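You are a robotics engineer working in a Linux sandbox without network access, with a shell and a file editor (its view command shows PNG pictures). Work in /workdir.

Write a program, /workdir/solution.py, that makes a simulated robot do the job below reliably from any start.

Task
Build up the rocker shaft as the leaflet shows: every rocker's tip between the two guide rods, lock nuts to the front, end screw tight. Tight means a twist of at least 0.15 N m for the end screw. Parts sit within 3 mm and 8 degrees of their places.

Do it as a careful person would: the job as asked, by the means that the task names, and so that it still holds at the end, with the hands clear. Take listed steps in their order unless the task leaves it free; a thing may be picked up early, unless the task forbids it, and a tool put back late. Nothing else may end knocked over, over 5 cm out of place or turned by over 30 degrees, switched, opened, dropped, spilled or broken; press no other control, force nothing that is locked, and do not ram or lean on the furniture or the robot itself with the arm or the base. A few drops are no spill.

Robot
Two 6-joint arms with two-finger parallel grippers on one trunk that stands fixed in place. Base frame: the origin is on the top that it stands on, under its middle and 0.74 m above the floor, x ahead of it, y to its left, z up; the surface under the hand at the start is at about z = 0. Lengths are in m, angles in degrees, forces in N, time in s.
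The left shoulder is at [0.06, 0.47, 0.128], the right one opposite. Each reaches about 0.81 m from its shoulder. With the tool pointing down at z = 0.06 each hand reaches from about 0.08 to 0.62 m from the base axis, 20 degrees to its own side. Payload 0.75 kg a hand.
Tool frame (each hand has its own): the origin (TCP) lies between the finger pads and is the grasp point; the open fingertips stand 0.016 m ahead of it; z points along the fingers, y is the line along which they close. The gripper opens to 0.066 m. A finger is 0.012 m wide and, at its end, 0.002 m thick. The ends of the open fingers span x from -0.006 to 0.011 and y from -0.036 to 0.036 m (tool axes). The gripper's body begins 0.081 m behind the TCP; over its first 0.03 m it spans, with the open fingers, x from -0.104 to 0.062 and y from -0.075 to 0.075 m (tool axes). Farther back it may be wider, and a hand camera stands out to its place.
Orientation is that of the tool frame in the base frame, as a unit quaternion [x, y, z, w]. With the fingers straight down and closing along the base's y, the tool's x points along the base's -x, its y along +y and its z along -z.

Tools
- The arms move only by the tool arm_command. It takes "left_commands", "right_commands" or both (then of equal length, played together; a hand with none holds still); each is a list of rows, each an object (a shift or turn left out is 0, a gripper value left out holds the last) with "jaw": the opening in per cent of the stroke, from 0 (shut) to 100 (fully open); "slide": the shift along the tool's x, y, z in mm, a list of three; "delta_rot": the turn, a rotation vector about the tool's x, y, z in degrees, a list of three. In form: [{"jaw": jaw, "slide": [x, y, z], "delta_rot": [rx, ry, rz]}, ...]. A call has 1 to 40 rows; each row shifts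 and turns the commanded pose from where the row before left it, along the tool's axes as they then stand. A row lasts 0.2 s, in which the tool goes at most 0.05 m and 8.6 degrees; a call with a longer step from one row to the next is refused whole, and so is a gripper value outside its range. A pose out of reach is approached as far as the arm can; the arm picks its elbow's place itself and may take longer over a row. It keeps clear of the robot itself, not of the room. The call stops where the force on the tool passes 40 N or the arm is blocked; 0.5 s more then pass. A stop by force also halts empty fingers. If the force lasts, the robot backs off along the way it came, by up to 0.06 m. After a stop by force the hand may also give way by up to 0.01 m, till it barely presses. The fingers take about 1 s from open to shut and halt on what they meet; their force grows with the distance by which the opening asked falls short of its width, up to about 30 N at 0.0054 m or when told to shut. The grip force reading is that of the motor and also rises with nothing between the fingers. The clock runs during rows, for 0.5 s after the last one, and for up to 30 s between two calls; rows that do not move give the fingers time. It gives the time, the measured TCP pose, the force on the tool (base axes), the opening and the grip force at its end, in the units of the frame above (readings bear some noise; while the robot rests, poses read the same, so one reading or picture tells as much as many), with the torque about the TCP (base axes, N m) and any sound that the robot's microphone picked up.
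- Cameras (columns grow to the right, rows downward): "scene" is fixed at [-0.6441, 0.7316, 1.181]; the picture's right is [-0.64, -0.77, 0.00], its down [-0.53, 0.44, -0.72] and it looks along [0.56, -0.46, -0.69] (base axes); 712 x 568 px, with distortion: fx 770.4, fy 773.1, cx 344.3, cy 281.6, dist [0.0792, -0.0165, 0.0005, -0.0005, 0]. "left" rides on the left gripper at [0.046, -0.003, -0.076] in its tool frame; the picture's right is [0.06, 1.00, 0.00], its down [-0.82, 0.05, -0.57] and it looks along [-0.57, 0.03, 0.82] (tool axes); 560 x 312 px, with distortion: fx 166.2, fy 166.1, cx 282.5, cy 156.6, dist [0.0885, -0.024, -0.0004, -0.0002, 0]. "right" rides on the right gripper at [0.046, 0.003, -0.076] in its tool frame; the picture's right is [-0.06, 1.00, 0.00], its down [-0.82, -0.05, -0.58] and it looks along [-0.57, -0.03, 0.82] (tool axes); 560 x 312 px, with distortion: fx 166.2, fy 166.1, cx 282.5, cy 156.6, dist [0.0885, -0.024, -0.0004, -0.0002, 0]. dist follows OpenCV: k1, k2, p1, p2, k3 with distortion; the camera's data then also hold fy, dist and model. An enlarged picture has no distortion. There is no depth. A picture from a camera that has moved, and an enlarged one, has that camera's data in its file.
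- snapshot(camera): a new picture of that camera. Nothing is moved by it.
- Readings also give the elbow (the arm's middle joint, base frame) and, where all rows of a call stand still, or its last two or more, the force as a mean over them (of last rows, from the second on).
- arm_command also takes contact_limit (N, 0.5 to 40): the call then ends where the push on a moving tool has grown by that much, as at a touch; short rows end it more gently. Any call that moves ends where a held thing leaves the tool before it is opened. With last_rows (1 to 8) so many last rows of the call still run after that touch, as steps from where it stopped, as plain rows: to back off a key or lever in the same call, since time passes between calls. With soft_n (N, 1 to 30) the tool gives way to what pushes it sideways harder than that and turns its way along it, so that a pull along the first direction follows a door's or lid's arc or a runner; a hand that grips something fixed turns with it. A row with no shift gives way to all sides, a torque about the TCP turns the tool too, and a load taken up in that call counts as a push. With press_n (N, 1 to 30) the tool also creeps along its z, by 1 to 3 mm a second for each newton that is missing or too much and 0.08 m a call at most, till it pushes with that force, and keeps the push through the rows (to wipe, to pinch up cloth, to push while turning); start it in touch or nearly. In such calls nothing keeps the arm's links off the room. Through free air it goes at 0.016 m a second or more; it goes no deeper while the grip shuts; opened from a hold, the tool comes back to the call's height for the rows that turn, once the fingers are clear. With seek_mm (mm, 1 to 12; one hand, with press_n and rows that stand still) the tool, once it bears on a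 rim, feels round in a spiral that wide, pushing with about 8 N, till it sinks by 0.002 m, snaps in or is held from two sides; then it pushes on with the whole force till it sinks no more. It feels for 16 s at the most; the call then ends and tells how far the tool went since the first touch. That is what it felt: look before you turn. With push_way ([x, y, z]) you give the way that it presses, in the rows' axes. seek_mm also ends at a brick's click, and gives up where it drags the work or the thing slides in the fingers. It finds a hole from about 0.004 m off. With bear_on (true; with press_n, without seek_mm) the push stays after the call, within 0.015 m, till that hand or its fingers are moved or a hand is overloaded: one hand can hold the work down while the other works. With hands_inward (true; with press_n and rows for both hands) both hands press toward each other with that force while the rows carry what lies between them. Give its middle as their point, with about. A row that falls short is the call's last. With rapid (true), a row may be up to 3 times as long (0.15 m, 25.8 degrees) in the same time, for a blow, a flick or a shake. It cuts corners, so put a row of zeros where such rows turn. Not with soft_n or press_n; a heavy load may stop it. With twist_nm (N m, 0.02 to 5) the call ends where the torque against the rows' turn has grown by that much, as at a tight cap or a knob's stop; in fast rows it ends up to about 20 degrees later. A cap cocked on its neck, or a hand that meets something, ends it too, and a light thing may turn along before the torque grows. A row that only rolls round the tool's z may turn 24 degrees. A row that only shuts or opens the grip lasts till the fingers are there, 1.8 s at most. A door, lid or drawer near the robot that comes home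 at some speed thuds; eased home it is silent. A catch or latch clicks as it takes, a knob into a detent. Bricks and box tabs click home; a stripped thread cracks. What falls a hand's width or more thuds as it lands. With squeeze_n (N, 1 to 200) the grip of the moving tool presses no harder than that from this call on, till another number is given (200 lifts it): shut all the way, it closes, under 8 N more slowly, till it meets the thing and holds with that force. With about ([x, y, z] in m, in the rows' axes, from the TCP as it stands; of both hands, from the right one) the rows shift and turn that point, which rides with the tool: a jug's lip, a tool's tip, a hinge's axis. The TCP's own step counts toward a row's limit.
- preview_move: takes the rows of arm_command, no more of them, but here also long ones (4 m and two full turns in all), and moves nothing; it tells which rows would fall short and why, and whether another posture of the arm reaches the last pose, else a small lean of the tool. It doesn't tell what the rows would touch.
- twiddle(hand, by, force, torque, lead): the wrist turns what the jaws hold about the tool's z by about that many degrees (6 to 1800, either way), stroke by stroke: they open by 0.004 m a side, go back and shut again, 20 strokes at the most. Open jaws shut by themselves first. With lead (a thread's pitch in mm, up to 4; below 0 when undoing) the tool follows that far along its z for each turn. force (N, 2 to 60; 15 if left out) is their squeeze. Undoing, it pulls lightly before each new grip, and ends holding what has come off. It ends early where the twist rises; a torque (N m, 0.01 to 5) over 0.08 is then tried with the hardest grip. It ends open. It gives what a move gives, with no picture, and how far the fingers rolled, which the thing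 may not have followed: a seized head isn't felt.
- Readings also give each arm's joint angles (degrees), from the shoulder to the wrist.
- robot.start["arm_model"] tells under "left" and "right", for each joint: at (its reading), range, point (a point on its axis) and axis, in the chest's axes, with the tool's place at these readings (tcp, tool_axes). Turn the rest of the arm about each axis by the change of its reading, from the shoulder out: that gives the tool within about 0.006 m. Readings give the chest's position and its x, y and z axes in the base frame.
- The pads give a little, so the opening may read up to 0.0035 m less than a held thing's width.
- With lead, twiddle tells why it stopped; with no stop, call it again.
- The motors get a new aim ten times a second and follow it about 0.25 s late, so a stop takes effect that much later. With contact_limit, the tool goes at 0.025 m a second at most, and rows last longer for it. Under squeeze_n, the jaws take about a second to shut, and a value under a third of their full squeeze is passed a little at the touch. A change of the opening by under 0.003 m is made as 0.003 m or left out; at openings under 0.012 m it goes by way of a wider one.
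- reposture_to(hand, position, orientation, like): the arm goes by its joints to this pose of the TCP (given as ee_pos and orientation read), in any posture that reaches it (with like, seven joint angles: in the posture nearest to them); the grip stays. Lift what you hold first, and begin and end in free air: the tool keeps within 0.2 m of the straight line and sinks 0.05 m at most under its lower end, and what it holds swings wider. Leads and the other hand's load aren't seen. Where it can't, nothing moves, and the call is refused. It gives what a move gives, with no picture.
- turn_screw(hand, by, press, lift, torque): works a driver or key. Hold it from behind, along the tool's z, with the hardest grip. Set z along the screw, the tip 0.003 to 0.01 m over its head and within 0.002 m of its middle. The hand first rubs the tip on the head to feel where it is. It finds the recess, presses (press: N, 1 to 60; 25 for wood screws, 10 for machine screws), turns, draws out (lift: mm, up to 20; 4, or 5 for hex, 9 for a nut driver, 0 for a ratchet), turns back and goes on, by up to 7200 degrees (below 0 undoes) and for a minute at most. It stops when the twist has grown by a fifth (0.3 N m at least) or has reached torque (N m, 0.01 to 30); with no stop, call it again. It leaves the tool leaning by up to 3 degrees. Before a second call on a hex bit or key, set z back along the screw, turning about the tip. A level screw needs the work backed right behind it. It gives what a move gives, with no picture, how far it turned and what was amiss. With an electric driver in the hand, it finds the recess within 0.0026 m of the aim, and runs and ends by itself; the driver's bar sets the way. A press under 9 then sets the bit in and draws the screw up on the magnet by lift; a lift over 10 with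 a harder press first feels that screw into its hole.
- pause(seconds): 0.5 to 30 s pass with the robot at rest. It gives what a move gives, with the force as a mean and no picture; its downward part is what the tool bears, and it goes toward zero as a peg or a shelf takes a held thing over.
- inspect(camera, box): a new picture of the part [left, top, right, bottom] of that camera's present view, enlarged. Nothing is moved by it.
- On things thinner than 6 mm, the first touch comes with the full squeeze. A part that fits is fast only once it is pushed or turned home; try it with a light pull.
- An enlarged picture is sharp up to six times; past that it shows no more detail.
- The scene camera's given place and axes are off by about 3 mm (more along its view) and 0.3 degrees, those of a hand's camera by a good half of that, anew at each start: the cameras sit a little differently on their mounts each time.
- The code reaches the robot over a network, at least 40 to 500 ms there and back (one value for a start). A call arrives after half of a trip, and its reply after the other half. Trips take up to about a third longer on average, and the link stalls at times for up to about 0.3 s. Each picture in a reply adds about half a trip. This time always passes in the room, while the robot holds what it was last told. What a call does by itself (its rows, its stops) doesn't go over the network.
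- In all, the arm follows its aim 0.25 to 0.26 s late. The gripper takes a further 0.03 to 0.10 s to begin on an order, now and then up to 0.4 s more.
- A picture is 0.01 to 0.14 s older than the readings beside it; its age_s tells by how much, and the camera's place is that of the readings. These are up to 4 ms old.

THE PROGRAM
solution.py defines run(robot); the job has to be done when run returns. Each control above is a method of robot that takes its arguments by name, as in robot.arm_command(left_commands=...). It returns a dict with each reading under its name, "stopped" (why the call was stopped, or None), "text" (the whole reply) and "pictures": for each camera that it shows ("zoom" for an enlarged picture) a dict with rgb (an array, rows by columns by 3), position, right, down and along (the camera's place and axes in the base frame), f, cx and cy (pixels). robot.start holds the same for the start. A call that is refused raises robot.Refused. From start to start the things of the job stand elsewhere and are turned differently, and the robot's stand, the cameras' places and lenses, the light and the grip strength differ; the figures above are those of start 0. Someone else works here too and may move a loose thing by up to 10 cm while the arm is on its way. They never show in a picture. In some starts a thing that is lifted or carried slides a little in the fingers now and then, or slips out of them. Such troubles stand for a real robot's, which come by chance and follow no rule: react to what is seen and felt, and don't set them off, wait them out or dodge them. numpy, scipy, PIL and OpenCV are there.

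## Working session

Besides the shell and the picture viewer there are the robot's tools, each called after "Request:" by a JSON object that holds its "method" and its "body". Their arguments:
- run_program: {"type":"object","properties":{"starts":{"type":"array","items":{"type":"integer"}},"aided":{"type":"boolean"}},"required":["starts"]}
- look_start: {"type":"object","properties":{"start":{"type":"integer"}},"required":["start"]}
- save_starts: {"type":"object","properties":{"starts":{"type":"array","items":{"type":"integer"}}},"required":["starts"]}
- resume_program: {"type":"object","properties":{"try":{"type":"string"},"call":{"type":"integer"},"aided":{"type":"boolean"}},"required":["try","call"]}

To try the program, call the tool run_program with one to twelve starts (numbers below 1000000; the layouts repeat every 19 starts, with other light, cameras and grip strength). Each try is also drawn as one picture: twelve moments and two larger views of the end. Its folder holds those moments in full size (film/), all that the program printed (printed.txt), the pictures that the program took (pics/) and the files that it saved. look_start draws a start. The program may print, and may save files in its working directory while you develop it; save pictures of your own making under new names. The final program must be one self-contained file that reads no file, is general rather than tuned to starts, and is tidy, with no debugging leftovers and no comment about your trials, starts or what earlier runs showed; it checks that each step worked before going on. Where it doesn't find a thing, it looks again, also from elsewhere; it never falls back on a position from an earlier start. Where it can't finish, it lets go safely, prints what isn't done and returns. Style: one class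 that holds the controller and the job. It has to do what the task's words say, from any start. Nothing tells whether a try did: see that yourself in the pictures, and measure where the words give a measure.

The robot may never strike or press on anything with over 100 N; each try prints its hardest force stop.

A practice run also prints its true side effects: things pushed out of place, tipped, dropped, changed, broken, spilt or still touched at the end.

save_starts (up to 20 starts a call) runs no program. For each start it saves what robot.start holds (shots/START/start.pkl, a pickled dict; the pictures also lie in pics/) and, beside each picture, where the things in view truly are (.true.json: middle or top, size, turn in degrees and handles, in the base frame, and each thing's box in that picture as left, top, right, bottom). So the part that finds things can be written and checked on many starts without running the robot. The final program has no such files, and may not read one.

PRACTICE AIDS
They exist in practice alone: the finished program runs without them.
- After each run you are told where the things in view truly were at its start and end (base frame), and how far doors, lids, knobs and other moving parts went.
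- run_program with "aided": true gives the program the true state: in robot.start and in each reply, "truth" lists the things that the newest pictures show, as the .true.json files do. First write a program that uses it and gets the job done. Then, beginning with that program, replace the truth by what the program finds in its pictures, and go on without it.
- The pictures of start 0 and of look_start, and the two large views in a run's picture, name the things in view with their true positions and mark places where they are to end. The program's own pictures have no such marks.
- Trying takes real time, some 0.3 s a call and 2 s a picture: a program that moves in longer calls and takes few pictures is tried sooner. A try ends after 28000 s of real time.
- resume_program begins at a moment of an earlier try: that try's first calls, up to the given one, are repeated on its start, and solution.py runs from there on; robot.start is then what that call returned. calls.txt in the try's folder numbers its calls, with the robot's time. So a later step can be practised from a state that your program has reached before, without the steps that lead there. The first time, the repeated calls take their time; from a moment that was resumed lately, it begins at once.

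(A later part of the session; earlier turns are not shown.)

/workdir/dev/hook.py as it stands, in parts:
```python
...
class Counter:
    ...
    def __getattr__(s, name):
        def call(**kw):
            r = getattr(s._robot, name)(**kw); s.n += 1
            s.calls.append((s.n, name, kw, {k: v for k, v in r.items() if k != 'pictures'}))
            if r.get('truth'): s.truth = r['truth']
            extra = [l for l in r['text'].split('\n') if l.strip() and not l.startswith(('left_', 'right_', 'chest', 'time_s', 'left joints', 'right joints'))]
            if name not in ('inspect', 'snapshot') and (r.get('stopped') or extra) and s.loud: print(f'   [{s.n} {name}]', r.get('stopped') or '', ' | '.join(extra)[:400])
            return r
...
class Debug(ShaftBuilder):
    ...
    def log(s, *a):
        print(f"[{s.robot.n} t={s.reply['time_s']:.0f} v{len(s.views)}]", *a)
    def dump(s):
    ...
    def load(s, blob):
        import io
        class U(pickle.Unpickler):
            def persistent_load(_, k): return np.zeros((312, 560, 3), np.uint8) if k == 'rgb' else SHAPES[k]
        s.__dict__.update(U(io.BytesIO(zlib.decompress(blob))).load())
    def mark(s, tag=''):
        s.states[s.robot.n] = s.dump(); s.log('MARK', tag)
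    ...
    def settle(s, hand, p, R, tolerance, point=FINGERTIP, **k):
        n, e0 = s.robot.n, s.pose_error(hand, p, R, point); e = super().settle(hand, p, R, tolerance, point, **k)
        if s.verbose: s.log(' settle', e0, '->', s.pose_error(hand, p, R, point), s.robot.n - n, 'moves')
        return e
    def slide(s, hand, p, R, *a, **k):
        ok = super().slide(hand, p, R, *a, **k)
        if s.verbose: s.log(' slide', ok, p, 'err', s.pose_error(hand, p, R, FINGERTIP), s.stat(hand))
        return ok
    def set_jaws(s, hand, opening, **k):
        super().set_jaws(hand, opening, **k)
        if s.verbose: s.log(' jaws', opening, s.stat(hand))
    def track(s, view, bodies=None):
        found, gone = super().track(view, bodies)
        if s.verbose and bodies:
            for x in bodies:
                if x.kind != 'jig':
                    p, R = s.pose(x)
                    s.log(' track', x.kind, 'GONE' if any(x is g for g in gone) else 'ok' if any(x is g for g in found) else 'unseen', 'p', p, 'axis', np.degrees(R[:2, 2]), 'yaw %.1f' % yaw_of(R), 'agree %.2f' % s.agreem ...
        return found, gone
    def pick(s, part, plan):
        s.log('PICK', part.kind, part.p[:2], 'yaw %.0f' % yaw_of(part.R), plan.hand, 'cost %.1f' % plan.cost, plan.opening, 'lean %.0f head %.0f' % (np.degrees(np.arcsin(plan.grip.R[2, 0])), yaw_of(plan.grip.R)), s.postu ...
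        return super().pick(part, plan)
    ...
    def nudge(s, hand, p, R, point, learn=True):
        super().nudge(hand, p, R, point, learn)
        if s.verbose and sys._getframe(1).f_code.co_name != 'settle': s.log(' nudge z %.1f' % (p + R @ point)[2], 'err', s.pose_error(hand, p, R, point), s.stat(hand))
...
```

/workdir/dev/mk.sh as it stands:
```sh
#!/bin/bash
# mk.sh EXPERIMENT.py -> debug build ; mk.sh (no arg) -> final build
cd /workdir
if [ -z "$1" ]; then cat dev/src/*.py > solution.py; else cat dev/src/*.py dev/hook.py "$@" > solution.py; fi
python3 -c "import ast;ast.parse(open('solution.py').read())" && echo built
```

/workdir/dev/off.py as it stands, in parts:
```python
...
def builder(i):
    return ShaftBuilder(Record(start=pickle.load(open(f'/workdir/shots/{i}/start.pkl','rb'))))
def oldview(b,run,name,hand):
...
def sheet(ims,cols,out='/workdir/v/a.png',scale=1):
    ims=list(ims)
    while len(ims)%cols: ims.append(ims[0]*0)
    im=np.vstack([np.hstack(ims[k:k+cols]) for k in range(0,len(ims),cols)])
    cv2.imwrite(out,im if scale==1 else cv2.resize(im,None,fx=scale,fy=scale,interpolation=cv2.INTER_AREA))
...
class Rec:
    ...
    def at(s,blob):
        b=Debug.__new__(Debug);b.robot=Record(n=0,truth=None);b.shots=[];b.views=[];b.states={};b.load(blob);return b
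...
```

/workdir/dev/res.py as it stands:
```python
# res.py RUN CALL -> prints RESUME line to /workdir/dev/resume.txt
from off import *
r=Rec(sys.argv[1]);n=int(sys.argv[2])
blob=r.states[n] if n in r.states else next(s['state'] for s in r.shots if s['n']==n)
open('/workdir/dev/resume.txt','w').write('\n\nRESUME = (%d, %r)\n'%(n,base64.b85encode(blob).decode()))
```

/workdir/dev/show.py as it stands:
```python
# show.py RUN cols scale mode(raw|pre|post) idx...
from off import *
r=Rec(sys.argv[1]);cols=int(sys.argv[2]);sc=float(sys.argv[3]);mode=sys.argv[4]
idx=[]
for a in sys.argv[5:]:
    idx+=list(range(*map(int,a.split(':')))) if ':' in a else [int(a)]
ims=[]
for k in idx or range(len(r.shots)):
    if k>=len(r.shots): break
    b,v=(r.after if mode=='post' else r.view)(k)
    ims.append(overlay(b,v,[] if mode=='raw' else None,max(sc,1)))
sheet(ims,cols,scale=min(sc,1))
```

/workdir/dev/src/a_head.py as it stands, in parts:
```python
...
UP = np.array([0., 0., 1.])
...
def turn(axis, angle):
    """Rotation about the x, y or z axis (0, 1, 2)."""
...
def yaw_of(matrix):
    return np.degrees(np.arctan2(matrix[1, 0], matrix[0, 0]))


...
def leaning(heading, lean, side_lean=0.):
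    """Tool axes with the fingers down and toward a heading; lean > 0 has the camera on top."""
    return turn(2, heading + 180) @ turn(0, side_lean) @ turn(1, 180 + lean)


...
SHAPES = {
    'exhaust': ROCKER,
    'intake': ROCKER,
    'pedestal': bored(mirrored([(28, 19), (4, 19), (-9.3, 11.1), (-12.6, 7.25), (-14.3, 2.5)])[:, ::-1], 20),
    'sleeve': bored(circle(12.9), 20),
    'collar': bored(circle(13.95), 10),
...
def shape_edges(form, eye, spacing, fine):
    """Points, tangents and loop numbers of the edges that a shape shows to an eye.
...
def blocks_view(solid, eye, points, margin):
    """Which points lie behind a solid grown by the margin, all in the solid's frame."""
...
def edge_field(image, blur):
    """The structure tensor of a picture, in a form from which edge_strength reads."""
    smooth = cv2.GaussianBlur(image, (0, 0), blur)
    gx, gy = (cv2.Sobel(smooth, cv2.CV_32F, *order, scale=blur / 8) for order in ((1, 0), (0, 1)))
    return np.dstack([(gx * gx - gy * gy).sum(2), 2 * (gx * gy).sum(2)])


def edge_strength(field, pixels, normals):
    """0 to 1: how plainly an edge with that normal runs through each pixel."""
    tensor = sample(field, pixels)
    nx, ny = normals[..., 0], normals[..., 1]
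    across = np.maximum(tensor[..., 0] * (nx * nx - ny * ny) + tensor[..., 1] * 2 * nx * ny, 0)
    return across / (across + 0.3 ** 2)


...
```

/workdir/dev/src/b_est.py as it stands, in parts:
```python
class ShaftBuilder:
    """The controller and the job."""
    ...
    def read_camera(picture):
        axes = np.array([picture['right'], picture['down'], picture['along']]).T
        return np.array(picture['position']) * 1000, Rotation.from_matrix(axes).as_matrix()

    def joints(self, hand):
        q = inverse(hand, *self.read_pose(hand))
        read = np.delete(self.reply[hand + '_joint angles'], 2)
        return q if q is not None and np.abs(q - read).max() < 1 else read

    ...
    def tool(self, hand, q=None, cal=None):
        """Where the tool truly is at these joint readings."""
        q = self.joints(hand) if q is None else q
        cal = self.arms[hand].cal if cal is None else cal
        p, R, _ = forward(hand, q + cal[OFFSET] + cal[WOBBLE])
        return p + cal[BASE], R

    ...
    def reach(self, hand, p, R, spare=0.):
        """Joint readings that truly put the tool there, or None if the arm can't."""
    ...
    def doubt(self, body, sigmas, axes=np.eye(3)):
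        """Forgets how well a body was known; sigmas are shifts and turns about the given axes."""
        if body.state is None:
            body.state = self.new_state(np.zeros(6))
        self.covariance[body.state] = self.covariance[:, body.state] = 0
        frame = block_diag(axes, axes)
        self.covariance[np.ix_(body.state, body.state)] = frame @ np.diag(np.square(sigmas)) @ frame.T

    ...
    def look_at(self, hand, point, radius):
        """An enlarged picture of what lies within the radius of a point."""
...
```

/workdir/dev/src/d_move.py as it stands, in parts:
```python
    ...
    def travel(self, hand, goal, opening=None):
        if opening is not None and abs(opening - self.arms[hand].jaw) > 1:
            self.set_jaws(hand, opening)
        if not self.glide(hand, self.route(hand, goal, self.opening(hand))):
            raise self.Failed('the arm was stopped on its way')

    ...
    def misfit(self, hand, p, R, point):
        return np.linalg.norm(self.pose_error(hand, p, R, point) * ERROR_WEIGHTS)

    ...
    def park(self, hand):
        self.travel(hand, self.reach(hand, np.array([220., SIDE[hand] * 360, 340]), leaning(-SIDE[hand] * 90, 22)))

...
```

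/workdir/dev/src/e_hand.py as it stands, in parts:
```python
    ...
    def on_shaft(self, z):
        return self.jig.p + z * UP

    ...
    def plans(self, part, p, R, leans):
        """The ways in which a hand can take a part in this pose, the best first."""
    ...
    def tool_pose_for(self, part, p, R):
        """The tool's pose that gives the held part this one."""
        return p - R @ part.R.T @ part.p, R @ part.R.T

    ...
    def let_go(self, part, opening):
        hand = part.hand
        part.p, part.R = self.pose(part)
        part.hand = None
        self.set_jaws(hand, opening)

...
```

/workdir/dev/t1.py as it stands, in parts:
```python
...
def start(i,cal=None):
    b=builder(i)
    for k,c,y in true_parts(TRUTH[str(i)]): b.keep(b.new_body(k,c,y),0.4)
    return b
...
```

```bash
cd /workdir/dev; cat plot.py | head -40; grep -l -i "jig" *.py; python3 - <<'E'
import json,glob
for i in range(19):
    names=set()
    for f in glob.glob(f'/workdir/shots/{i}/pics/*.true.json'):
        for t in json.load(open(f))['things']:
            if t['name'] not in ('thrust collar','exhaust rocker','shaft pedestal','intake rocker','spacer sleeve','shaft end cap','hex key'): names.add((t['name'],tuple(t['centre'][:2]),t['yaw']))
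    print(i,sorted(names))
E
```

```text
import numpy as np,cv2
def plot(series,W=420,H=300,title=''):
    im=np.full((H,W,3),255,np.uint8);X=np.concatenate([s[0] for s in series]);Y=np.concatenate([s[1] for s in series])
    x0,x1,y0,y1=X.min(),X.max()+1e-9,Y.min(),Y.max()+1e-9
    f=lambda x,y:(int(45+(x-x0)/(x1-x0)*(W-55)),int(H-20-(y-y0)/(y1-y0)*(H-40)))
    cols=[(200,0,0),(0,0,220),(0,150,0),(0,150,200),(150,0,150),(0,0,0)]
    for k,(x,y) in enumerate(series):
        P=[f(a,b) for a,b in zip(x,y)]
        cv2.polylines(im,[np.array(P)],False,cols[k%6],1,cv2.LINE_AA)
        for p in P: cv2.circle(im,p,2,cols[k%6],-1)
    for y in np.linspace(y0,y1,5): cv2.putText(im,f'{y:.2f}',(0,f(x0,y)[1]+4),0,0.4,(0,0,0))
    for x in np.linspace(x0,x1,5): cv2.putText(im,f'{x:.2f}',(f(x,y0)[0]-20,H-4),0,0.4,(0,0,0))
    cv2.putText(im,title,(60,14),0,0.5,(0,0,0));return im
e1.py
e2.py
hook.py
t1.py
t3.py
t4.py
t5.py
0 [('end screw', (0.261, -0.342), -78.0)]
1 [('end screw', (0.272, -0.281), -112.0), ('screw block', (0.305, -0.294), -112.0)]
2 [('end screw', (0.207, -0.34), -124.0)]
3 [('end screw', (0.246, -0.285), -79.0), ('screw block', (0.28, -0.278), -79.0)]
4 [('end screw', (0.214, -0.359), -90.0)]
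5 [('end screw', (0.079, -0.323), -109.0)]
6 [('end screw', (0.112, -0.312), -60.0)]
7 [('end screw', (0.257, -0.327), -95.0)]
8 [('end screw', (0.086, -0.277), -115.0), ('leaflet', (0.449, 0.325), -98.0)]
9 [('end screw', (0.27, -0.364), -61.0)]
10 [('end screw', (0.084, -0.293), -115.0)]
11 [('end screw', (0.22, -0.283), -79.0), ('leaflet', (0.438, 0.43), -89.0)]
12 [('leaflet', (0.44, 0.412), -82.0)]
13 [('end screw', (0.241, 0.32), 83.0), ('screw block', (0.206, 0.324), 83.0)]
14 [('end screw', (0.09, -0.303), -67.0), ('leaflet', (0.466, 0.4), -92.0)]
15 [('end screw', (0.159, -0.31), -85.0)]
16 [('end screw', (0.29, -0.388), -68.0)]
17 [('end screw', (0.193, -0.317), -76.0)]
18 [('end screw', (0.158, -0.325), -115.0)]
```

```bash
cd /workdir/dev; cat > t10.py <<'E'
from off import *
out={};ims=[]
for i in range(19):
    st=pickle.load(open(f'/workdir/shots/{i}/start.pkl','rb'));p=st['pictures']['scene']
    K=np.array([[p['f'],0,p['cx']],[0,p['fy'],p['cy']],[0,0,1]]);eye,ax=ShaftBuilder.read_camera(p)
    def proj(P): return cv2.projectPoints((np.asarray(P,float).reshape(-1,3)-eye)@ax,np.zeros(3),np.zeros(3),K,np.array(p['dist']))[0].reshape(-1,2)
    th=json.load(open(f'/workdir/shots/{i}/pics/000_scene.true.json'))['things']
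    d=np.median([np.array(t['box']).reshape(2,2).mean(0)-proj(np.array(t['centre'])*1000)[0] for t in th if t['name'] in('thrust collar','spacer sleeve','shaft end cap','shaft pedestal')],0)-0.5
    img=np.sqrt(p['rgb'].astype(np.float32)+8);F=edge_field(img,1)
    best=(0,)
    for yaw in (0,180):
        R=turn(2,yaw);c=np.array([200,20,0.])
        pts,tan,_=shape_edges(SHAPES['jig'],(eye-c)@R,3/770,False)
        seen=np.ones(len(pts),bool)
        for s in SHAPES['jig'].solids: seen&=~blocks_view(s,(eye-c)@R,pts,-0.45)
        pts,tan=pts[seen]@R.T,tan[seen]@R.T
        for x in range(110,310,2):
            for y in range(-70,70,2):
                u=proj(pts+[x,y,0])+d
                if x==110 and y==-70 or y==0:
                    n=(proj(pts+[x,y,0]+.1*tan)+d-u)[:,::-1]*[-1,1];n/=np.linalg.norm(n,axis=1,keepdims=True)+1e-9
                sc=edge_strength(F,u,n).mean()
                if sc>best[0]: best=(sc,x,y,yaw,u)
    out[i]=best[1:4];print(i,best[:4],d,flush=True)
    im=p['rgb'][:,:,::-1].copy()
    for u in best[4][::2]: im[int(u[1]+.5),int(u[0]+.5)]=(0,255,0)
    ims.append(im)
json.dump(out,open('jigs.json','w'))
sheet(ims,5,scale=0.55)
E
python3 t10.py
```

```text
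Traceback (most recent call last):
  File "/workdir/dev/t10.py", line 8, in <module>
    d=np.median([np.array(t['box']).reshape(2,2).mean(0)-proj(np.array(t['centre'])*1000)[0] for t in th if t['name'] in('thrust collar','spacer sleeve','shaft end cap','shaft pedestal')],0)-0.5
                          ~^^^^^^^
KeyError: 'box'
```

View /workdir/v/a.png

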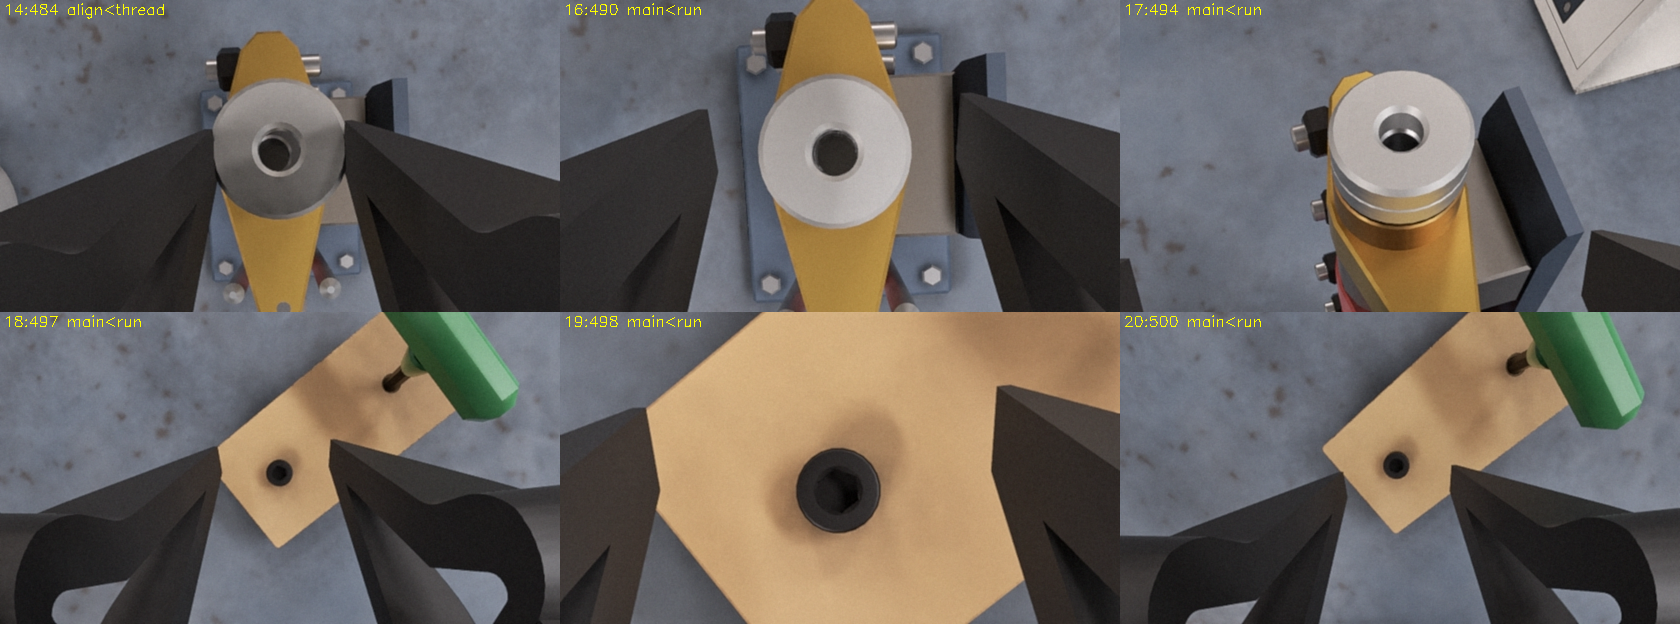

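```bash
cd /workdir/dev; sed -i "s/for t in th if t\['name'\] in(/for t in th if 'box' in t and t['name'] in(/" t10.py; python3 t10.py
```

```text
0 (np.float64(0.8271898774073875), 148, 4, 0) [-4.23  0.45]
1 (np.float64(0.7354219526779935), 204, 58, 0) [1.27 7.19]
2 (np.float64(0.7018847902691138), 252, 6, 0) [-1.34 -4.93]
3 (np.float64(0.8329783785991598), 200, 54, 0) [-1.07 -1.11]
4 (np.float64(0.7691622705848621), 200, 6, 0) [-5.12 -2.94]
5 (np.float64(0.7162157499377559), 202, 8, 0) [-3.93  1.11]
6 (np.float64(0.7727675628545064), 206, 60, 0) [1.8  0.24]
7 (np.float64(0.7589950019354107), 246, 4, 0) [-6.59 -5.33]
8 (np.float64(0.7657362563252271), 202, 56, 0) [-1.76 -3.86]
9 (np.float64(0.7451412831016994), 254, 0, 0) [-1.87  0.43]
10 (np.float64(0.7673380665256397), 208, 64, 0) [-1.51  3.46]
11 (np.float64(0.7800045384845934), 152, 60, 0) [-1.47 -0.81]
12 (np.float64(0.6923548348312102), 198, 56, 0) [-3.78 -1.52]
13 (np.float64(0.6659704825109442), 152, -2, 180) [-0.49 -1.99]
14 (np.float64(0.7425333700538668), 202, 56, 0) [ 1.44 -1.11]
15 (np.float64(0.7844706447027604), 202, 56, 0) [-7.82 -0.73]
16 (np.float64(0.7818640089465966), 252, 6, 0) [1.62 0.02]
17 (np.float64(0.7869034609492851), 200, 54, 0) [-2.73  0.95]
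18 (np.float64(0.7197773150067945), 152, 8, 0) [-1.22  1.25]
```

View /workdir/v/a.png

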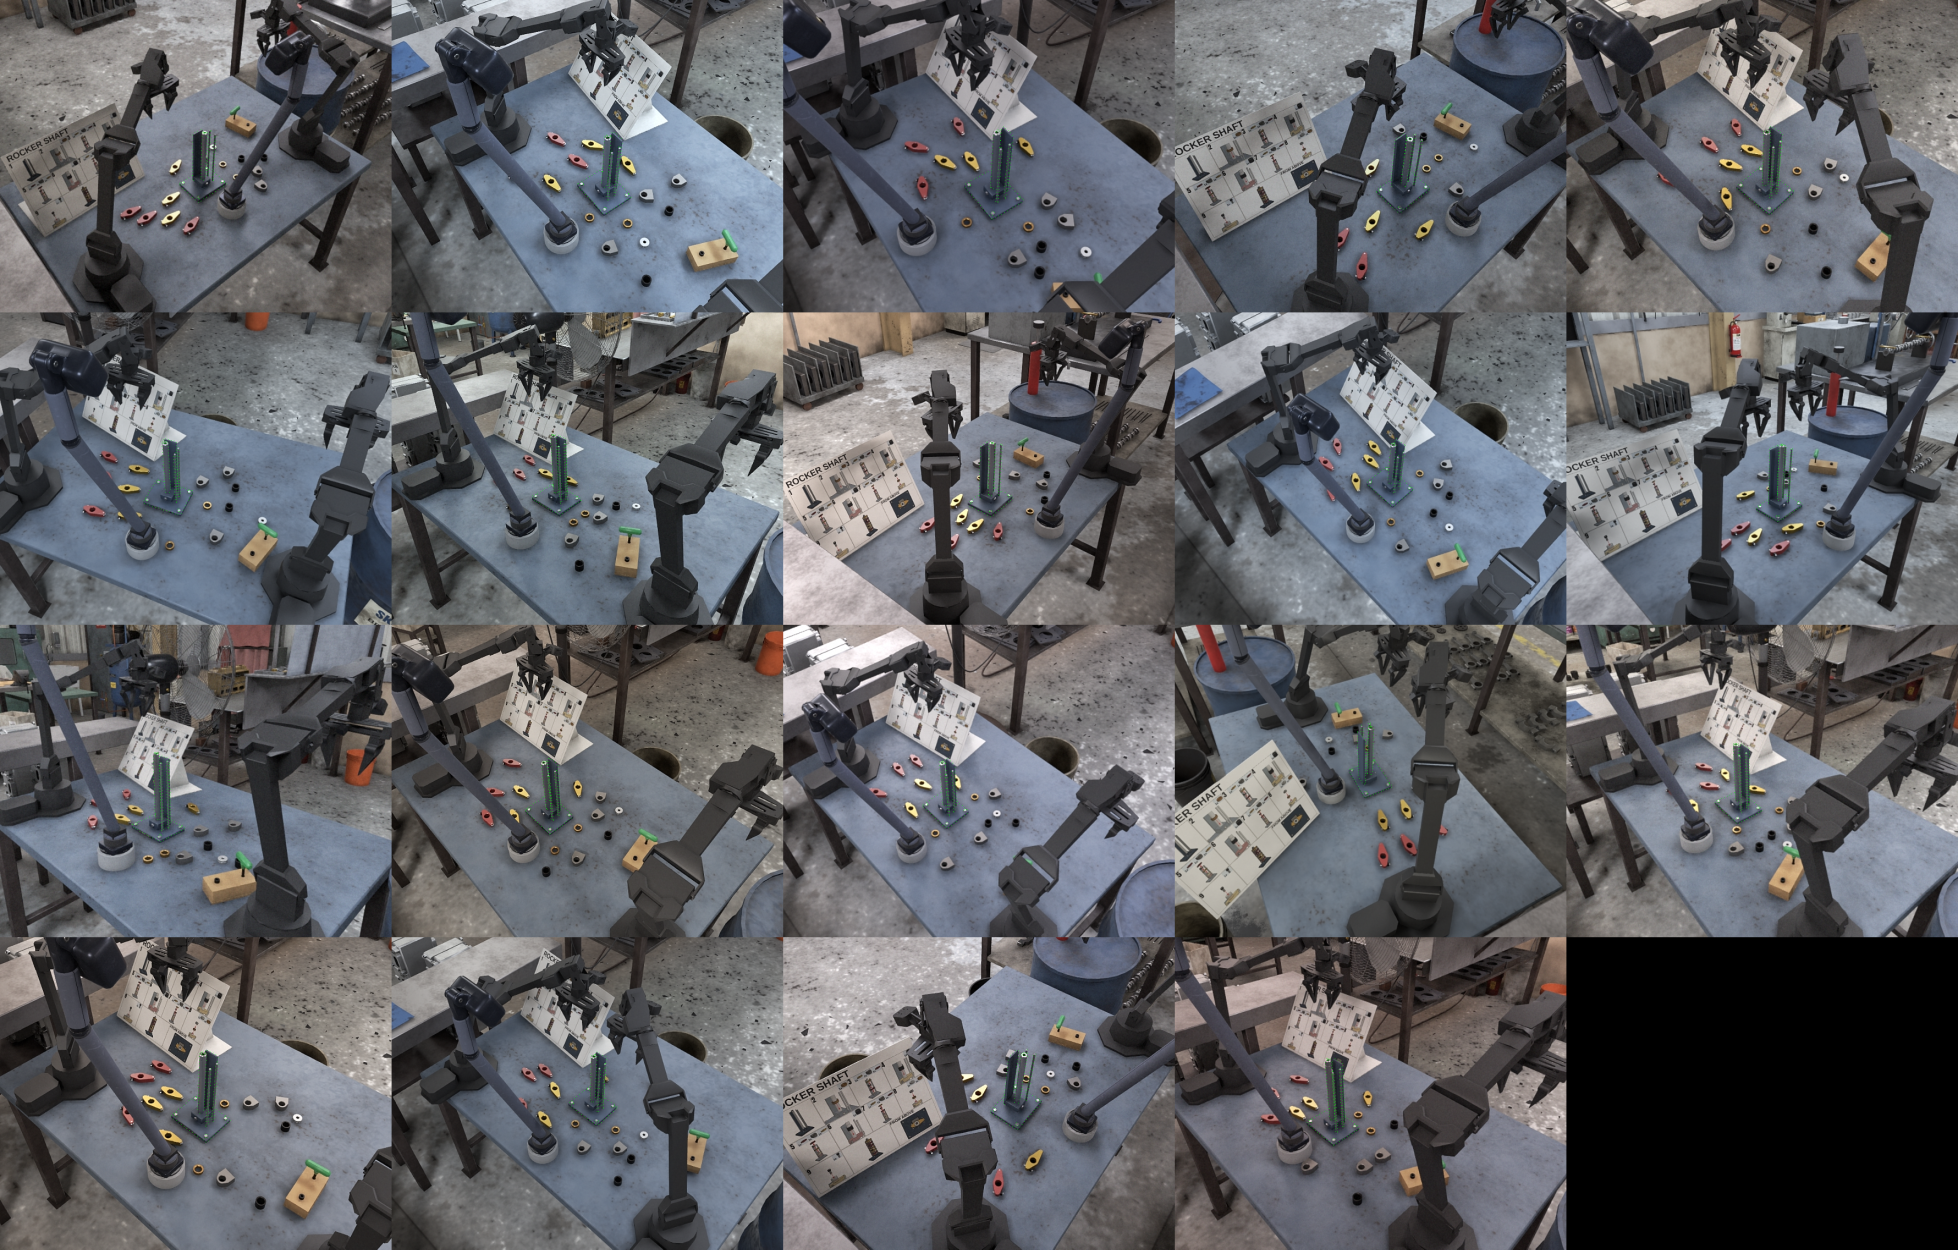

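```bash
cd /workdir/dev; cat > e5.py <<'E'


def main(b):
    hand = 'right'
    screw = next(x for x in b.bodies if x.kind == 'screw')
    b.stack[-1].p = b.on_shaft(253.6)
    tr = lambda: [(t['centre'], t['yaw'], t['tilt']) for t in b.robot.truth if t['name'] == 'end screw']
    plan = next(p for p in b.plans(screw, screw.p, screw.R, (22,)) if p.hand == hand)
    b.pick(screw, plan)
    b.track(b.look_at(hand, b.pose(screw)[0], 25), [screw]); b.log(tr())
    R = turn(2, 70 + 180 - yaw_of(screw.R.T))
    b.travel(hand, b.reach(hand, *b.tool_pose_for(screw, b.on_shaft(264.6 + 18 + 14), R)))
    cap = b.stack[-1]
    for z, tol in ((14, 2.5), (4, 0.8)):
        for _ in range(4):
            b.track(b.look_at(hand, b.pose(screw)[0], 30), [screw, b.jig]); b.log(tr())
            pose = b.tool_pose_for(screw, b.on_shaft(264.6 + 18 + z), R)
            if b.misfit(hand, *pose, screw.p) < tol: break
            b.settle(hand, *pose, 0.8 * tol, screw.p)
    b.mark('above')
    b.set_jaws(hand, 0, squeeze_n=5)
    for z in (278, 274, 271):
        b.nudge(hand, *b.tool_pose_for(screw, b.on_shaft(z), R), screw.p, False)
        b.look_at(hand, b.pose(screw)[0], 30); b.log(tr())
    b.let_go(screw, 26)
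    b.look_at(hand, screw.p, 30); b.log(tr())
    screw.mounted = True; screw.p = b.on_shaft(274); screw.R = np.eye(3)
    p, R = b.tool(hand); b.slide(hand, p + 10 * UP - 20 * R[:, 2], R)
    b.park(hand)
    hand = 'left'
    R = leaning(-68, 12)
    b.doubt(screw, [.1, .1, 4, .1, .1, .1])
    b.travel(hand, b.reach(hand, b.on_shaft(290) - leaning(-68, 20) @ [0, 0, 16.3], leaning(-68, 20)), 26)
    b.track(b.look_at(hand, screw.p, 30), [screw, b.jig]); b.log(tr())
    b.mark('inserted')
    for k in range(4):
        goal = b.on_shaft(screw.p[2] + 5) - R @ [0, 0, 14.5]
        b.log('q', b.reach(hand, goal, R))
        b.settle(hand, goal, R, 1.0, learn=False)
        b.reply = b.robot.twiddle(hand=hand, by=720, force=15, torque=0.25, lead=1.25)
        b.arms[hand].command = None
        b.log(b.reply['text'][-700:], b.joints(hand), b.tool(hand)[0])
        b.doubt(screw, [.1, .1, 4, .1, .1, .1])
        b.set_jaws(hand, 26)
        b.track(b.look_at(hand, screw.p, 30), [screw, b.jig]); b.log(tr())
        b.mark('twiddled')
E
python3 res.py 018 501; ./mk.sh dev/resume.txt dev/e5.py
```

```text
built
```

Request:
{"method": "resume_program", "body": {"try": "runs/018_start7", "call": 501, "aided": true}}

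```text
start 7: the program ran to its end; ended at 889 s after 10 calls; force stops 0; side effects: rs screw is still touched; rs intake2 was dropped, not set down; rs exhaust2 was dropped, not set down; rs stand2 was dropped, not set down; picture: runs/019_start7/film.png
truly, at the start (base frame, m): thrust collar middle [0.097, -0.033, 0.005], turned -120.0 degrees; exhaust rocker middle [0.124, 0.127, 0.008], turned -63.0 degrees; shaft pedestal middle [0.143, -0.201, 0.01], turned -114.0 degrees; intake rocker middle [0.2, 0.155, 0.008], turned -93.0 degrees; spacer sleeve middle [0.088, -0.121, 0.01], turned -106.0 degrees; intake rocker middle [0.267, 0.147, 0.008], turned -75.0 degrees; shaft pedestal middle [0.264, -0.183, 0.01], turned -77.0 degrees; exhaust rocker middle [0.211, 0.269, 0.008], turned -80.0 degrees; spacer sleeve middle [0.167, -0.272, 0.01], turned -98.0 degrees; exhaust rocker middle [0.334, 0.253, 0.008], turned -87.0 degrees; shaft pedestal middle [0.431, -0.16, 0.01], turned -104.0 degrees; intake rocker middle [0.342, 0.09, 0.008], turned -79.0 degrees; thrust collar middle [0.368, -0.086, 0.005], turned -73.0 degrees; shaft end cap middle [0.415, -0.227, 0.006], turned -56.0 degrees; end screw middle [0.257, -0.327, 0.031], turned -95.0 degrees; hex key middle [0.327, -0.332, 0.048], turned -95.0 degrees
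truly, at the end (base frame, m): thrust collar middle [0.25, 0.005, 0.247], turned -166.0 degrees; exhaust rocker middle [0.248, 0.0, 0.198], turned -95.0 degrees; shaft pedestal middle [0.257, 0.005, 0.144], turned -90.0 degrees; intake rocker middle [0.249, -0.001, 0.126], turned -92.0 degrees; spacer sleeve middle [0.25, 0.005, 0.18], turned 144.0 degrees; intake rocker middle [0.249, -0.001, 0.234], turned -91.0 degrees; shaft pedestal middle [0.257, 0.005, 0.216], turned -91.0 degrees; exhaust rocker middle [0.249, -0.001, 0.162], turned -90.0 degrees; spacer sleeve middle [0.25, 0.005, 0.108], turned 119.0 degrees; exhaust rocker middle [0.249, -0.001, 0.054], turned -89.0 degrees; shaft pedestal middle [0.257, 0.005, 0.072], turned -90.0 degrees; intake rocker middle [0.249, -0.001, 0.09], turned -90.0 degrees; shaft end cap middle [0.25, 0.005, 0.259], turned -165.0 degrees; end screw middle [0.258, -0.327, 0.071], turned -82.0 degrees; hex key middle [0.327, -0.332, 0.048], turned -94.0 degrees; screw block middle [0.292, -0.33, 0.018], turned -94.0 degrees
line 1381, in main
    b.travel(hand, b.reach(hand, *b.tool_pose_for(screw, b.on_shaft(264.6 + 18 + 14), R)))
    ~~~~~~~~^^^^^^^^^^^^^^^^^^^^^^^^^^^^^^^^^^^^^^^^^^^^^^^^^^^^^^^^^^^^^^^^^^^^^^^^^^^^^^
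  File "solution.py", line 1008, in travel
    if not self.glide(hand, self.route(hand, goal, self.opening(hand))):
                            ~~~~~~~~~~^^^^^^^^^^^^^^^^^^^^^^^^^^^^^^^^
  File "solution.py", line 918, in route
    ends = [(self.tool(hand, q)[0], self.clearance(hand, q, opening) - 1) for q in (start, goal)]
                                    ~~~~~~~~~~~~~~^^^^^^^^^^^^^^^^^^
  File "solution.py", line 903, in clearance
    links = np.r_[np.linspace(p - R[:, 2] * 130, wrist, 4), np.linspace(wrist, forward(hand, q)[2], 10)]
                                                                               ~~~~~~~^^^^^^^^^
  File "solution.py", line 85, in forward
    swing = turn(2, sign * q[0])
                           ~^^^
TypeError: 'NoneType' object is not subscriptable
```

```bash
cd /workdir/dev; grep -v '^$' ../runs/019_start7/printed.txt | head -14 | cut -c1-220; sed -i 's/70 + 180 - yaw_of/70 - yaw_of/' e5.py; ./mk.sh dev/resume.txt dev/e5.py
```

```text
[501 t=868 v0] PICK screw [ 263.8  -328.78] yaw -4 right cost 0.7 33.0 lean 22 head -105 [ 42.58   4.41 122.48  -9.73  76.36 -24.22]
[502 t=871 v0]  jaws 33.0 F=[-4.7, -2.7, -3.0] T=[0.03, -0.11, 0.06] w=33.6 g=0.0
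[505 t=880 v2]  track screw ok p [ 264.12 -328.4    36.  ] axis [-0. -0.] yaw -4.1 agree 1.00   jig [249.35   2.85]
[506 t=883 v2]  slide True [ 266.57 -321.34   67.06] err [ 0.32 -0.51 -0.23  0.12 -0.3  -0.03] F=[2.2, -0.3, 3.9] T=[-0.02, 0.16, 0.06] w=33.6 g=0.2
[507 t=883 v3]  track screw ok p [ 264.24 -328.34   36.  ] axis [-0. -0.] yaw -4.0 agree 1.00   jig [249.34   2.85]
[507 t=883 v3]  settle [ 0.65 -0.39 -0.17  0.12 -0.34  0.13] -> [ 0.65 -0.39 -0.17  0.12 -0.34  0.13] 0 moves
[508 t=885 v3]  slide True [ 266.67 -321.27   56.06] err [ 0.96 -0.39  0.18  0.01 -0.31 -0.15] F=[1.6, 1.6, 4.1] T=[0.0, 0.14, 0.04] w=33.6 g=0.1
[508 t=885 v3]  settle [ 0.96 -0.39 -0.82  0.01 -0.31 -0.15] -> [ 0.96 -0.39 -0.82  0.01 -0.31 -0.15] 0 moves
[509 t=886 v3]  jaws 0 F=[1.3, 0.7, 3.3] T=[0.03, 0.17, 0.05] w=10.5 g=25.6
[510 t=889 v3]  slide True [ 266.38 -321.26   95.68] err [ 0.39 -0.23  0.54  0.15 -0.01  0.14] F=[-0.1, -0.9, -6.9] T=[0.09, -0.13, -0.11] w=10.5 g=25.9
[511 t=889 v4]  track screw unseen p [ 263.73 -327.78   75.46] axis [-0.03  0.09] yaw -4.1 agree 0.75 inhand [-0.55 -0.01 21.02] jig [249.34   2.85]
[511 t=889 v4] [([0.258, -0.327, 0.071], -83.0, 3)]
Traceback (most recent call last):
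  File "solution.py", line 1362, in run
built
```

Request:
{"method": "resume_program", "body": {"try": "runs/018_start7", "call": 501, "aided": true}}

```text
start 7: the program ran to its end; ended at 889 s after 10 calls; force stops 0; side effects: rs screw is still touched; rs intake2 was dropped, not set down; rs exhaust2 was dropped, not set down; rs stand2 was dropped, not set down; picture: runs/020_start7/film.png
truly, at the start (base frame, m): thrust collar middle [0.097, -0.033, 0.005], turned -120.0 degrees; exhaust rocker middle [0.124, 0.127, 0.008], turned -63.0 degrees; shaft pedestal middle [0.143, -0.201, 0.01], turned -114.0 degrees; intake rocker middle [0.2, 0.155, 0.008], turned -93.0 degrees; spacer sleeve middle [0.088, -0.121, 0.01], turned -106.0 degrees; intake rocker middle [0.267, 0.147, 0.008], turned -75.0 degrees; shaft pedestal middle [0.264, -0.183, 0.01], turned -77.0 degrees; exhaust rocker middle [0.211, 0.269, 0.008], turned -80.0 degrees; spacer sleeve middle [0.167, -0.272, 0.01], turned -98.0 degrees; exhaust rocker middle [0.334, 0.253, 0.008], turned -87.0 degrees; shaft pedestal middle [0.431, -0.16, 0.01], turned -104.0 degrees; intake rocker middle [0.342, 0.09, 0.008], turned -79.0 degrees; thrust collar middle [0.368, -0.086, 0.005], turned -73.0 degrees; shaft end cap middle [0.415, -0.227, 0.006], turned -56.0 degrees; end screw middle [0.257, -0.327, 0.031], turned -95.0 degrees; hex key middle [0.327, -0.332, 0.048], turned -95.0 degrees
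truly, at the end (base frame, m): thrust collar middle [0.25, 0.005, 0.247], turned -166.0 degrees; exhaust rocker middle [0.248, 0.0, 0.198], turned -95.0 degrees; shaft pedestal middle [0.257, 0.005, 0.144], turned -90.0 degrees; intake rocker middle [0.249, -0.001, 0.126], turned -92.0 degrees; spacer sleeve middle [0.25, 0.005, 0.18], turned 144.0 degrees; intake rocker middle [0.249, -0.001, 0.234], turned -91.0 degrees; shaft pedestal middle [0.257, 0.005, 0.216], turned -91.0 degrees; exhaust rocker middle [0.249, -0.001, 0.162], turned -90.0 degrees; spacer sleeve middle [0.25, 0.005, 0.108], turned 119.0 degrees; exhaust rocker middle [0.249, -0.001, 0.054], turned -89.0 degrees; shaft pedestal middle [0.257, 0.005, 0.072], turned -90.0 degrees; intake rocker middle [0.249, -0.001, 0.09], turned -90.0 degrees; shaft end cap middle [0.25, 0.005, 0.259], turned -165.0 degrees; end screw middle [0.257, -0.327, 0.071], turned -77.0 degrees; hex key middle [0.327, -0.332, 0.048], turned -94.0 degrees; screw block middle [0.292, -0.33, 0.018], turned -94.0 degrees
line 1381, in main
    b.travel(hand, b.reach(hand, *b.tool_pose_for(screw, b.on_shaft(264.6 + 18 + 14), R)))
    ~~~~~~~~^^^^^^^^^^^^^^^^^^^^^^^^^^^^^^^^^^^^^^^^^^^^^^^^^^^^^^^^^^^^^^^^^^^^^^^^^^^^^^
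  File "solution.py", line 1008, in travel
    if not self.glide(hand, self.route(hand, goal, self.opening(hand))):
                            ~~~~~~~~~~^^^^^^^^^^^^^^^^^^^^^^^^^^^^^^^^
  File "solution.py", line 918, in route
    ends = [(self.tool(hand, q)[0], self.clearance(hand, q, opening) - 1) for q in (start, goal)]
                                    ~~~~~~~~~~~~~~^^^^^^^^^^^^^^^^^^
  File "solution.py", line 903, in clearance
    links = np.r_[np.linspace(p - R[:, 2] * 130, wrist, 4), np.linspace(wrist, forward(hand, q)[2], 10)]
                                                                               ~~~~~~~^^^^^^^^^
  File "solution.py", line 85, in forward
    swing = turn(2, sign * q[0])
                           ~^^^
TypeError: 'NoneType' object is not subscriptable
```

```bash
cd /workdir/dev; sed -i 's/turn(2, 70 - yaw_of/turn(2, 88 - yaw_of/; s/leaning(-68, 12)/leaning(112, -12)/; s/leaning(-68, 20)/leaning(112, -20)/g' e5.py
cat > t11.py <<'E'
from off import *
r=Rec('020');b=r.at(r.states[max(r.states)]);b.verbose=False
screw=b.bodies[-1];print(screw.kind)
R = turn(2, 88 - yaw_of(screw.R.T))
for z in (14,4,-10): print(b.reach('right', *b.tool_pose_for(screw, b.on_shaft(264.6 + 18 + z), R)))
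for l,z in ((20,290),(12,279),(12,269)):
    R=leaning(112,-l);print(b.reach('left',b.on_shaft(z)-R@[0,0,14.5],R))
E
python3 t11.py
```

```text
screw
[ 63.22  20.46  46.99   9.18  94.9  156.51]
[ 63.22  19.34  50.81   9.17  92.24 156.11]
[ 63.22  18.1   55.53   9.19  88.79 155.58]
[69.31 18.24 53.07 -3.45 88.38 -0.88]
[ 69.26  26.67  40.11  -3.33 100.91  -0.93]
[69.26 25.26 44.51 -3.33 97.91 -0.92]
```

```bash
cd /workdir/dev; ./mk.sh dev/resume.txt dev/e5.py
```

```text
built
```

Request:
{"method": "resume_program", "body": {"try": "runs/018_start7", "call": 501, "aided": true}}

```text
start 7: the program ran to its end; ended at 1037 s after 41 calls; force stops 0; side effects: rs intake2 was dropped, not set down; rs exhaust2 was dropped, not set down; rs stand2 was dropped, not set down; picture: runs/021_start7/film.png
truly, at the start (base frame, m): thrust collar middle [0.097, -0.033, 0.005], turned -120.0 degrees; exhaust rocker middle [0.124, 0.127, 0.008], turned -63.0 degrees; shaft pedestal middle [0.143, -0.201, 0.01], turned -114.0 degrees; intake rocker middle [0.2, 0.155, 0.008], turned -93.0 degrees; spacer sleeve middle [0.088, -0.121, 0.01], turned -106.0 degrees; intake rocker middle [0.267, 0.147, 0.008], turned -75.0 degrees; shaft pedestal middle [0.264, -0.183, 0.01], turned -77.0 degrees; exhaust rocker middle [0.211, 0.269, 0.008], turned -80.0 degrees; spacer sleeve middle [0.167, -0.272, 0.01], turned -98.0 degrees; exhaust rocker middle [0.334, 0.253, 0.008], turned -87.0 degrees; shaft pedestal middle [0.431, -0.16, 0.01], turned -104.0 degrees; intake rocker middle [0.342, 0.09, 0.008], turned -79.0 degrees; thrust collar middle [0.368, -0.086, 0.005], turned -73.0 degrees; shaft end cap middle [0.415, -0.227, 0.006], turned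 -56.0 degrees; end screw middle [0.257, -0.327, 0.031], turned -95.0 degrees; hex key middle [0.327, -0.332, 0.048], turned -95.0 degrees
truly, at the end (base frame, m): thrust collar middle [0.25, 0.005, 0.247], turned -167.0 degrees; exhaust rocker middle [0.248, 0.0, 0.198], turned -95.0 degrees; shaft pedestal middle [0.257, 0.005, 0.144], turned -90.0 degrees; intake rocker middle [0.249, -0.001, 0.126], turned -92.0 degrees; spacer sleeve middle [0.25, 0.005, 0.18], turned 144.0 degrees; intake rocker middle [0.249, -0.001, 0.234], turned -91.0 degrees; shaft pedestal middle [0.257, 0.005, 0.216], turned -91.0 degrees; exhaust rocker middle [0.249, -0.001, 0.162], turned -90.0 degrees; spacer sleeve middle [0.25, 0.005, 0.108], turned 119.0 degrees; exhaust rocker middle [0.249, -0.001, 0.054], turned -89.0 degrees; shaft pedestal middle [0.257, 0.005, 0.072], turned -90.0 degrees; intake rocker middle [0.249, -0.001, 0.09], turned -90.0 degrees; shaft end cap middle [0.25, 0.005, 0.259], turned 21.0 degrees; end screw middle [0.25, 0.005, 0.267], turned 24.0 degrees; hex key middle [0.326, -0.332, 0.048], turned -94.0 degrees; screw block middle [0.291, -0.33, 0.018], turned -94.0 degrees
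d one stopped in row 31 (left hand): the held thing left the tool; the commanded pose is now the measured one
Traceback (most recent call last):
  File "solution.py", line 1362, in run
    main(b)
    ~~~~^^^
  File "solution.py", line 1408, in main
    b.settle(hand, goal, R, 1.0, learn=False)
    ~~~~~~~~^^^^^^^^^^^^^^^^^^^^^^^^^^^^^^^^^
  File "solution.py", line 1314, in settle
    n, e0 = s.robot.n, s.pose_error(hand, p, R, point); e = super().settle(hand, p, R, tolerance, point, **k)
                                                            ~~~~~~~~~~~~~~^^^^^^^^^^^^^^^^^^^^^^^^^^^^^^^^^^^
  File "solution.py", line 1040, in settle
    self.nudge(hand, p, R, point, learn)
    ~~~~~~~~~~^^^^^^^^^^^^^^^^^^^^^^^^^^
  File "solution.py", line 1341, in nudge
    super().nudge(hand, p, R, point, learn)
    ~~~~~~~~~~~~~^^^^^^^^^^^^^^^^^^^^^^^^^^
  File "solution.py", line 1033, in nudge
    raise self.Failed('the arm was stopped')
<run_path>.ShaftBuilder.Failed: the arm was stopped
```

```bash
cd /workdir; grep -v '^$' runs/021_start7/printed.txt | sed -n 12,90p | cut -c1-700; python3 dev/show.py 021 4 0.8 post 3:16
```

```text
[511 t=889 v4] [([0.257, -0.328, 0.071], -78.0, 3)]
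[513 t=898 v5]  track screw unseen p [249.37   2.58 297.87] axis [-0.17 -0.28] yaw -167.0 agree 0.63 inhand [-0.68 -0.01 20.66] jig [249.35   2.84]
[513 t=898 v5] [([0.25, 0.005, 0.293], 119.0, 3)]
[514 t=898 v6]  track screw unseen p [249.39   2.57 297.89] axis [-0.15 -0.29] yaw -167.0 agree 0.63 inhand [-0.68 -0.01 20.66] jig [249.36   2.84]
[514 t=898 v6] [([0.25, 0.005, 0.294], 119.0, 3)]
[516 t=903 v6]  settle [ -0.03   0.27 -11.25  -0.29   0.15  -0.1 ] -> [-0.1  -0.11  0.3  -0.18 -0.24 -0.1 ] 2 moves
[517 t=903 v7]  track screw unseen p [249.48   2.87 286.35] axis [ 0.25 -0.17] yaw -167.0 agree 0.58 inhand [-0.68 -0.01 20.66] jig [249.37   2.83]
[517 t=903 v7] [([0.251, 0.005, 0.282], 119.0, 3)]
[517 t=903 v7] MARK above
[518 t=905 v7]  jaws 0 F=[-5.7, -9.1, -5.7] T=[0.0, 0.12, -0.05] w=10.9 g=6.7
[519 t=906 v7]  nudge z 278.0 err [-1.1   1.32 -2.51 -0.26  0.31  0.07] F=[7.1, 14.6, 10.0] T=[-0.12, 0.07, -0.1] w=10.9 g=6.6
[520 t=906 v8] [([0.251, 0.004, 0.277], 118.0, 4)]
[521 t=909 v8]  nudge z 274.0 err [ 0.02  0.45 -0.71 -0.1  -0.12 -0.02] F=[7.5, 12.0, 8.1] T=[-0.18, -0.03, 0.09] w=10.9 g=6.2
[522 t=909 v9] [([0.25, 0.005, 0.271], 118.0, 3)]
[523 t=911 v9]  nudge z 271.0 err [-0.44 -0.16 -0.89  0.33  0.06 -0.33] F=[2.3, 3.6, 7.2] T=[-0.16, -0.04, -0.07] w=11.1 g=4.2
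[524 t=911 v10] [([0.25, 0.005, 0.267], 118.0, 0)]
[525 t=913 v10]  jaws 26 F=[-1.2, -1.3, 2.7] T=[0.04, -0.12, -0.12] w=26.0 g=0.1
[526 t=913 v11] [([0.25, 0.005, 0.267], 118.0, 0)]
[527 t=915 v11]  slide True [248.95 -11.11 319.54] err [-0.5   0.63  0.67 -0.09  0.05  0.04] F=[-7.2, -13.3, -12.7] T=[0.08, -0.13, 0.04] w=26.0 g=0.1
[529 t=922 v11]  jaws 26 F=[1.9, 0.8, 1.6] T=[-0.04, 0.01, -0.15] w=25.2 g=0.1
[531 t=929 v12]  track screw ok p [249.37   2.84 272.13] axis [-0.  0.] yaw -0.0 agree 0.96   jig [249.2    1.62]
[531 t=929 v12] [([0.25, 0.005, 0.267], 118.0, 0)]
[531 t=929 v12] MARK inserted
[531 t=929 v12] q [ 69.22  26.34  41.04  -3.32 100.43  -0.86]
[537 t=938 v12]  settle [  0.45   0.45 -13.75   7.48   2.94   0.43] -> [-0.52 -0.66  0.13  0.27 -0.07  0.3 ] 6 moves
   [538 twiddle]  fingers rolled: 122.0 | strokes: 6
[538 t=1024 v12]  force: [0.37, -1.27, -2.46]
left_torque: [-0.09, -0.09, 0.14]
left_gripper_width: 0.0657
left_gripper_force: 0.0
left_joint angles: [69.1, 25.1, 0.0, 47.9, -3.3, 95.5, -175.1]
left_elbow: [0.1251, 0.3009, 0.374]
right_ee_pos: [0.212, -0.3613, 0.3413]
right_orientation: [0.687, 0.703, 0.112, -0.147]
right_ft_force: [0.6, 0.2, 0.6]
right_mean force: [0.04, 0.16, 0.06]
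right_torque: [-0.02, 0.01, -0.03]
right_gripper_width: 0.026
right_gripper_force: 0.0
right_joint angles: [12.8, -32.5, 0.0, 100.1, 22.6, 109.2, 109.5]
right_elbow: [-0.0482, -0.495, 0.413]
chest position: [-0.0002, -0.0001, 0.1279]
chest axes: [[1.0, 0.0, 0.0], [0.0, 1.0, 0.0], [0.0, 0.0, 1.0]]
fingers rolled: 122.0
strokes: 6 [  69.09   25.     48.02   -3.2    95.55 -175.14] [249.43   2.77 267.49]
[539 t=1028 v12]  jaws 26 F=[1.0, -1.3, -0.4] T=[0.0, -0.11, -0.05] w=27.1 g=3.6
[540 t=1028 v13]  track screw unseen p [249.37   2.84 272.13] axis [-0.  0.] yaw -0.0 agree 0.54   jig [249.2    1.62]
[540 t=1028 v13] [([0.25, 0.005, 0.267], -10.0, 0)]
[540 t=1028 v13] MARK twiddled
[540 t=1028 v13] q [ 69.26  26.34  41.04  -3.24 100.41  -0.94]
   [542 arm_command] stopped in row 31 (left hand): the held thing left the tool; the commanded pose is now the measured one stopped in row 31 (left hand): the held thing left the tool; the commanded pose is now the measured one
Traceback (most recent call last):
  File "solution.py", line 1362, in run
    main(b)
    ~~~~^^^
  File "solution.py", line 1408, in main
    b.settle(hand, goal, R, 1.0, learn=False)
    ~~~~~~~~^^^^^^^^^^^^^^^^^^^^^^^^^^^^^^^^^
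  File "solution.py", line 1314, in settle
    n, e0 = s.robot.n, s.pose_error(hand, p, R, point); e = super().settle(hand, p, R, tolerance, point, **k)
                                                            ~~~~~~~~~~~~~~^^^^^^^^^^^^^^^^^^^^^^^^^^^^^^^^^^^
  File "solution.py", line 1040, in settle
    self.nudge(hand, p, R, point, learn)
    ~~~~~~~~~~^^^^^^^^^^^^^^^^^^^^^^^^^^
  File "solution.py", line 1341, in nudge
    super().nudge(hand, p, R, point, learn)
    ~~~~~~~~~~~~~^^^^^^^^^^^^^^^^^^^^^^^^^^
  File "solution.py", line 1033, in nudge
    raise self.Failed('the arm was stopped')
<run_path>.ShaftBuilder.Failed: the arm was stopped
```

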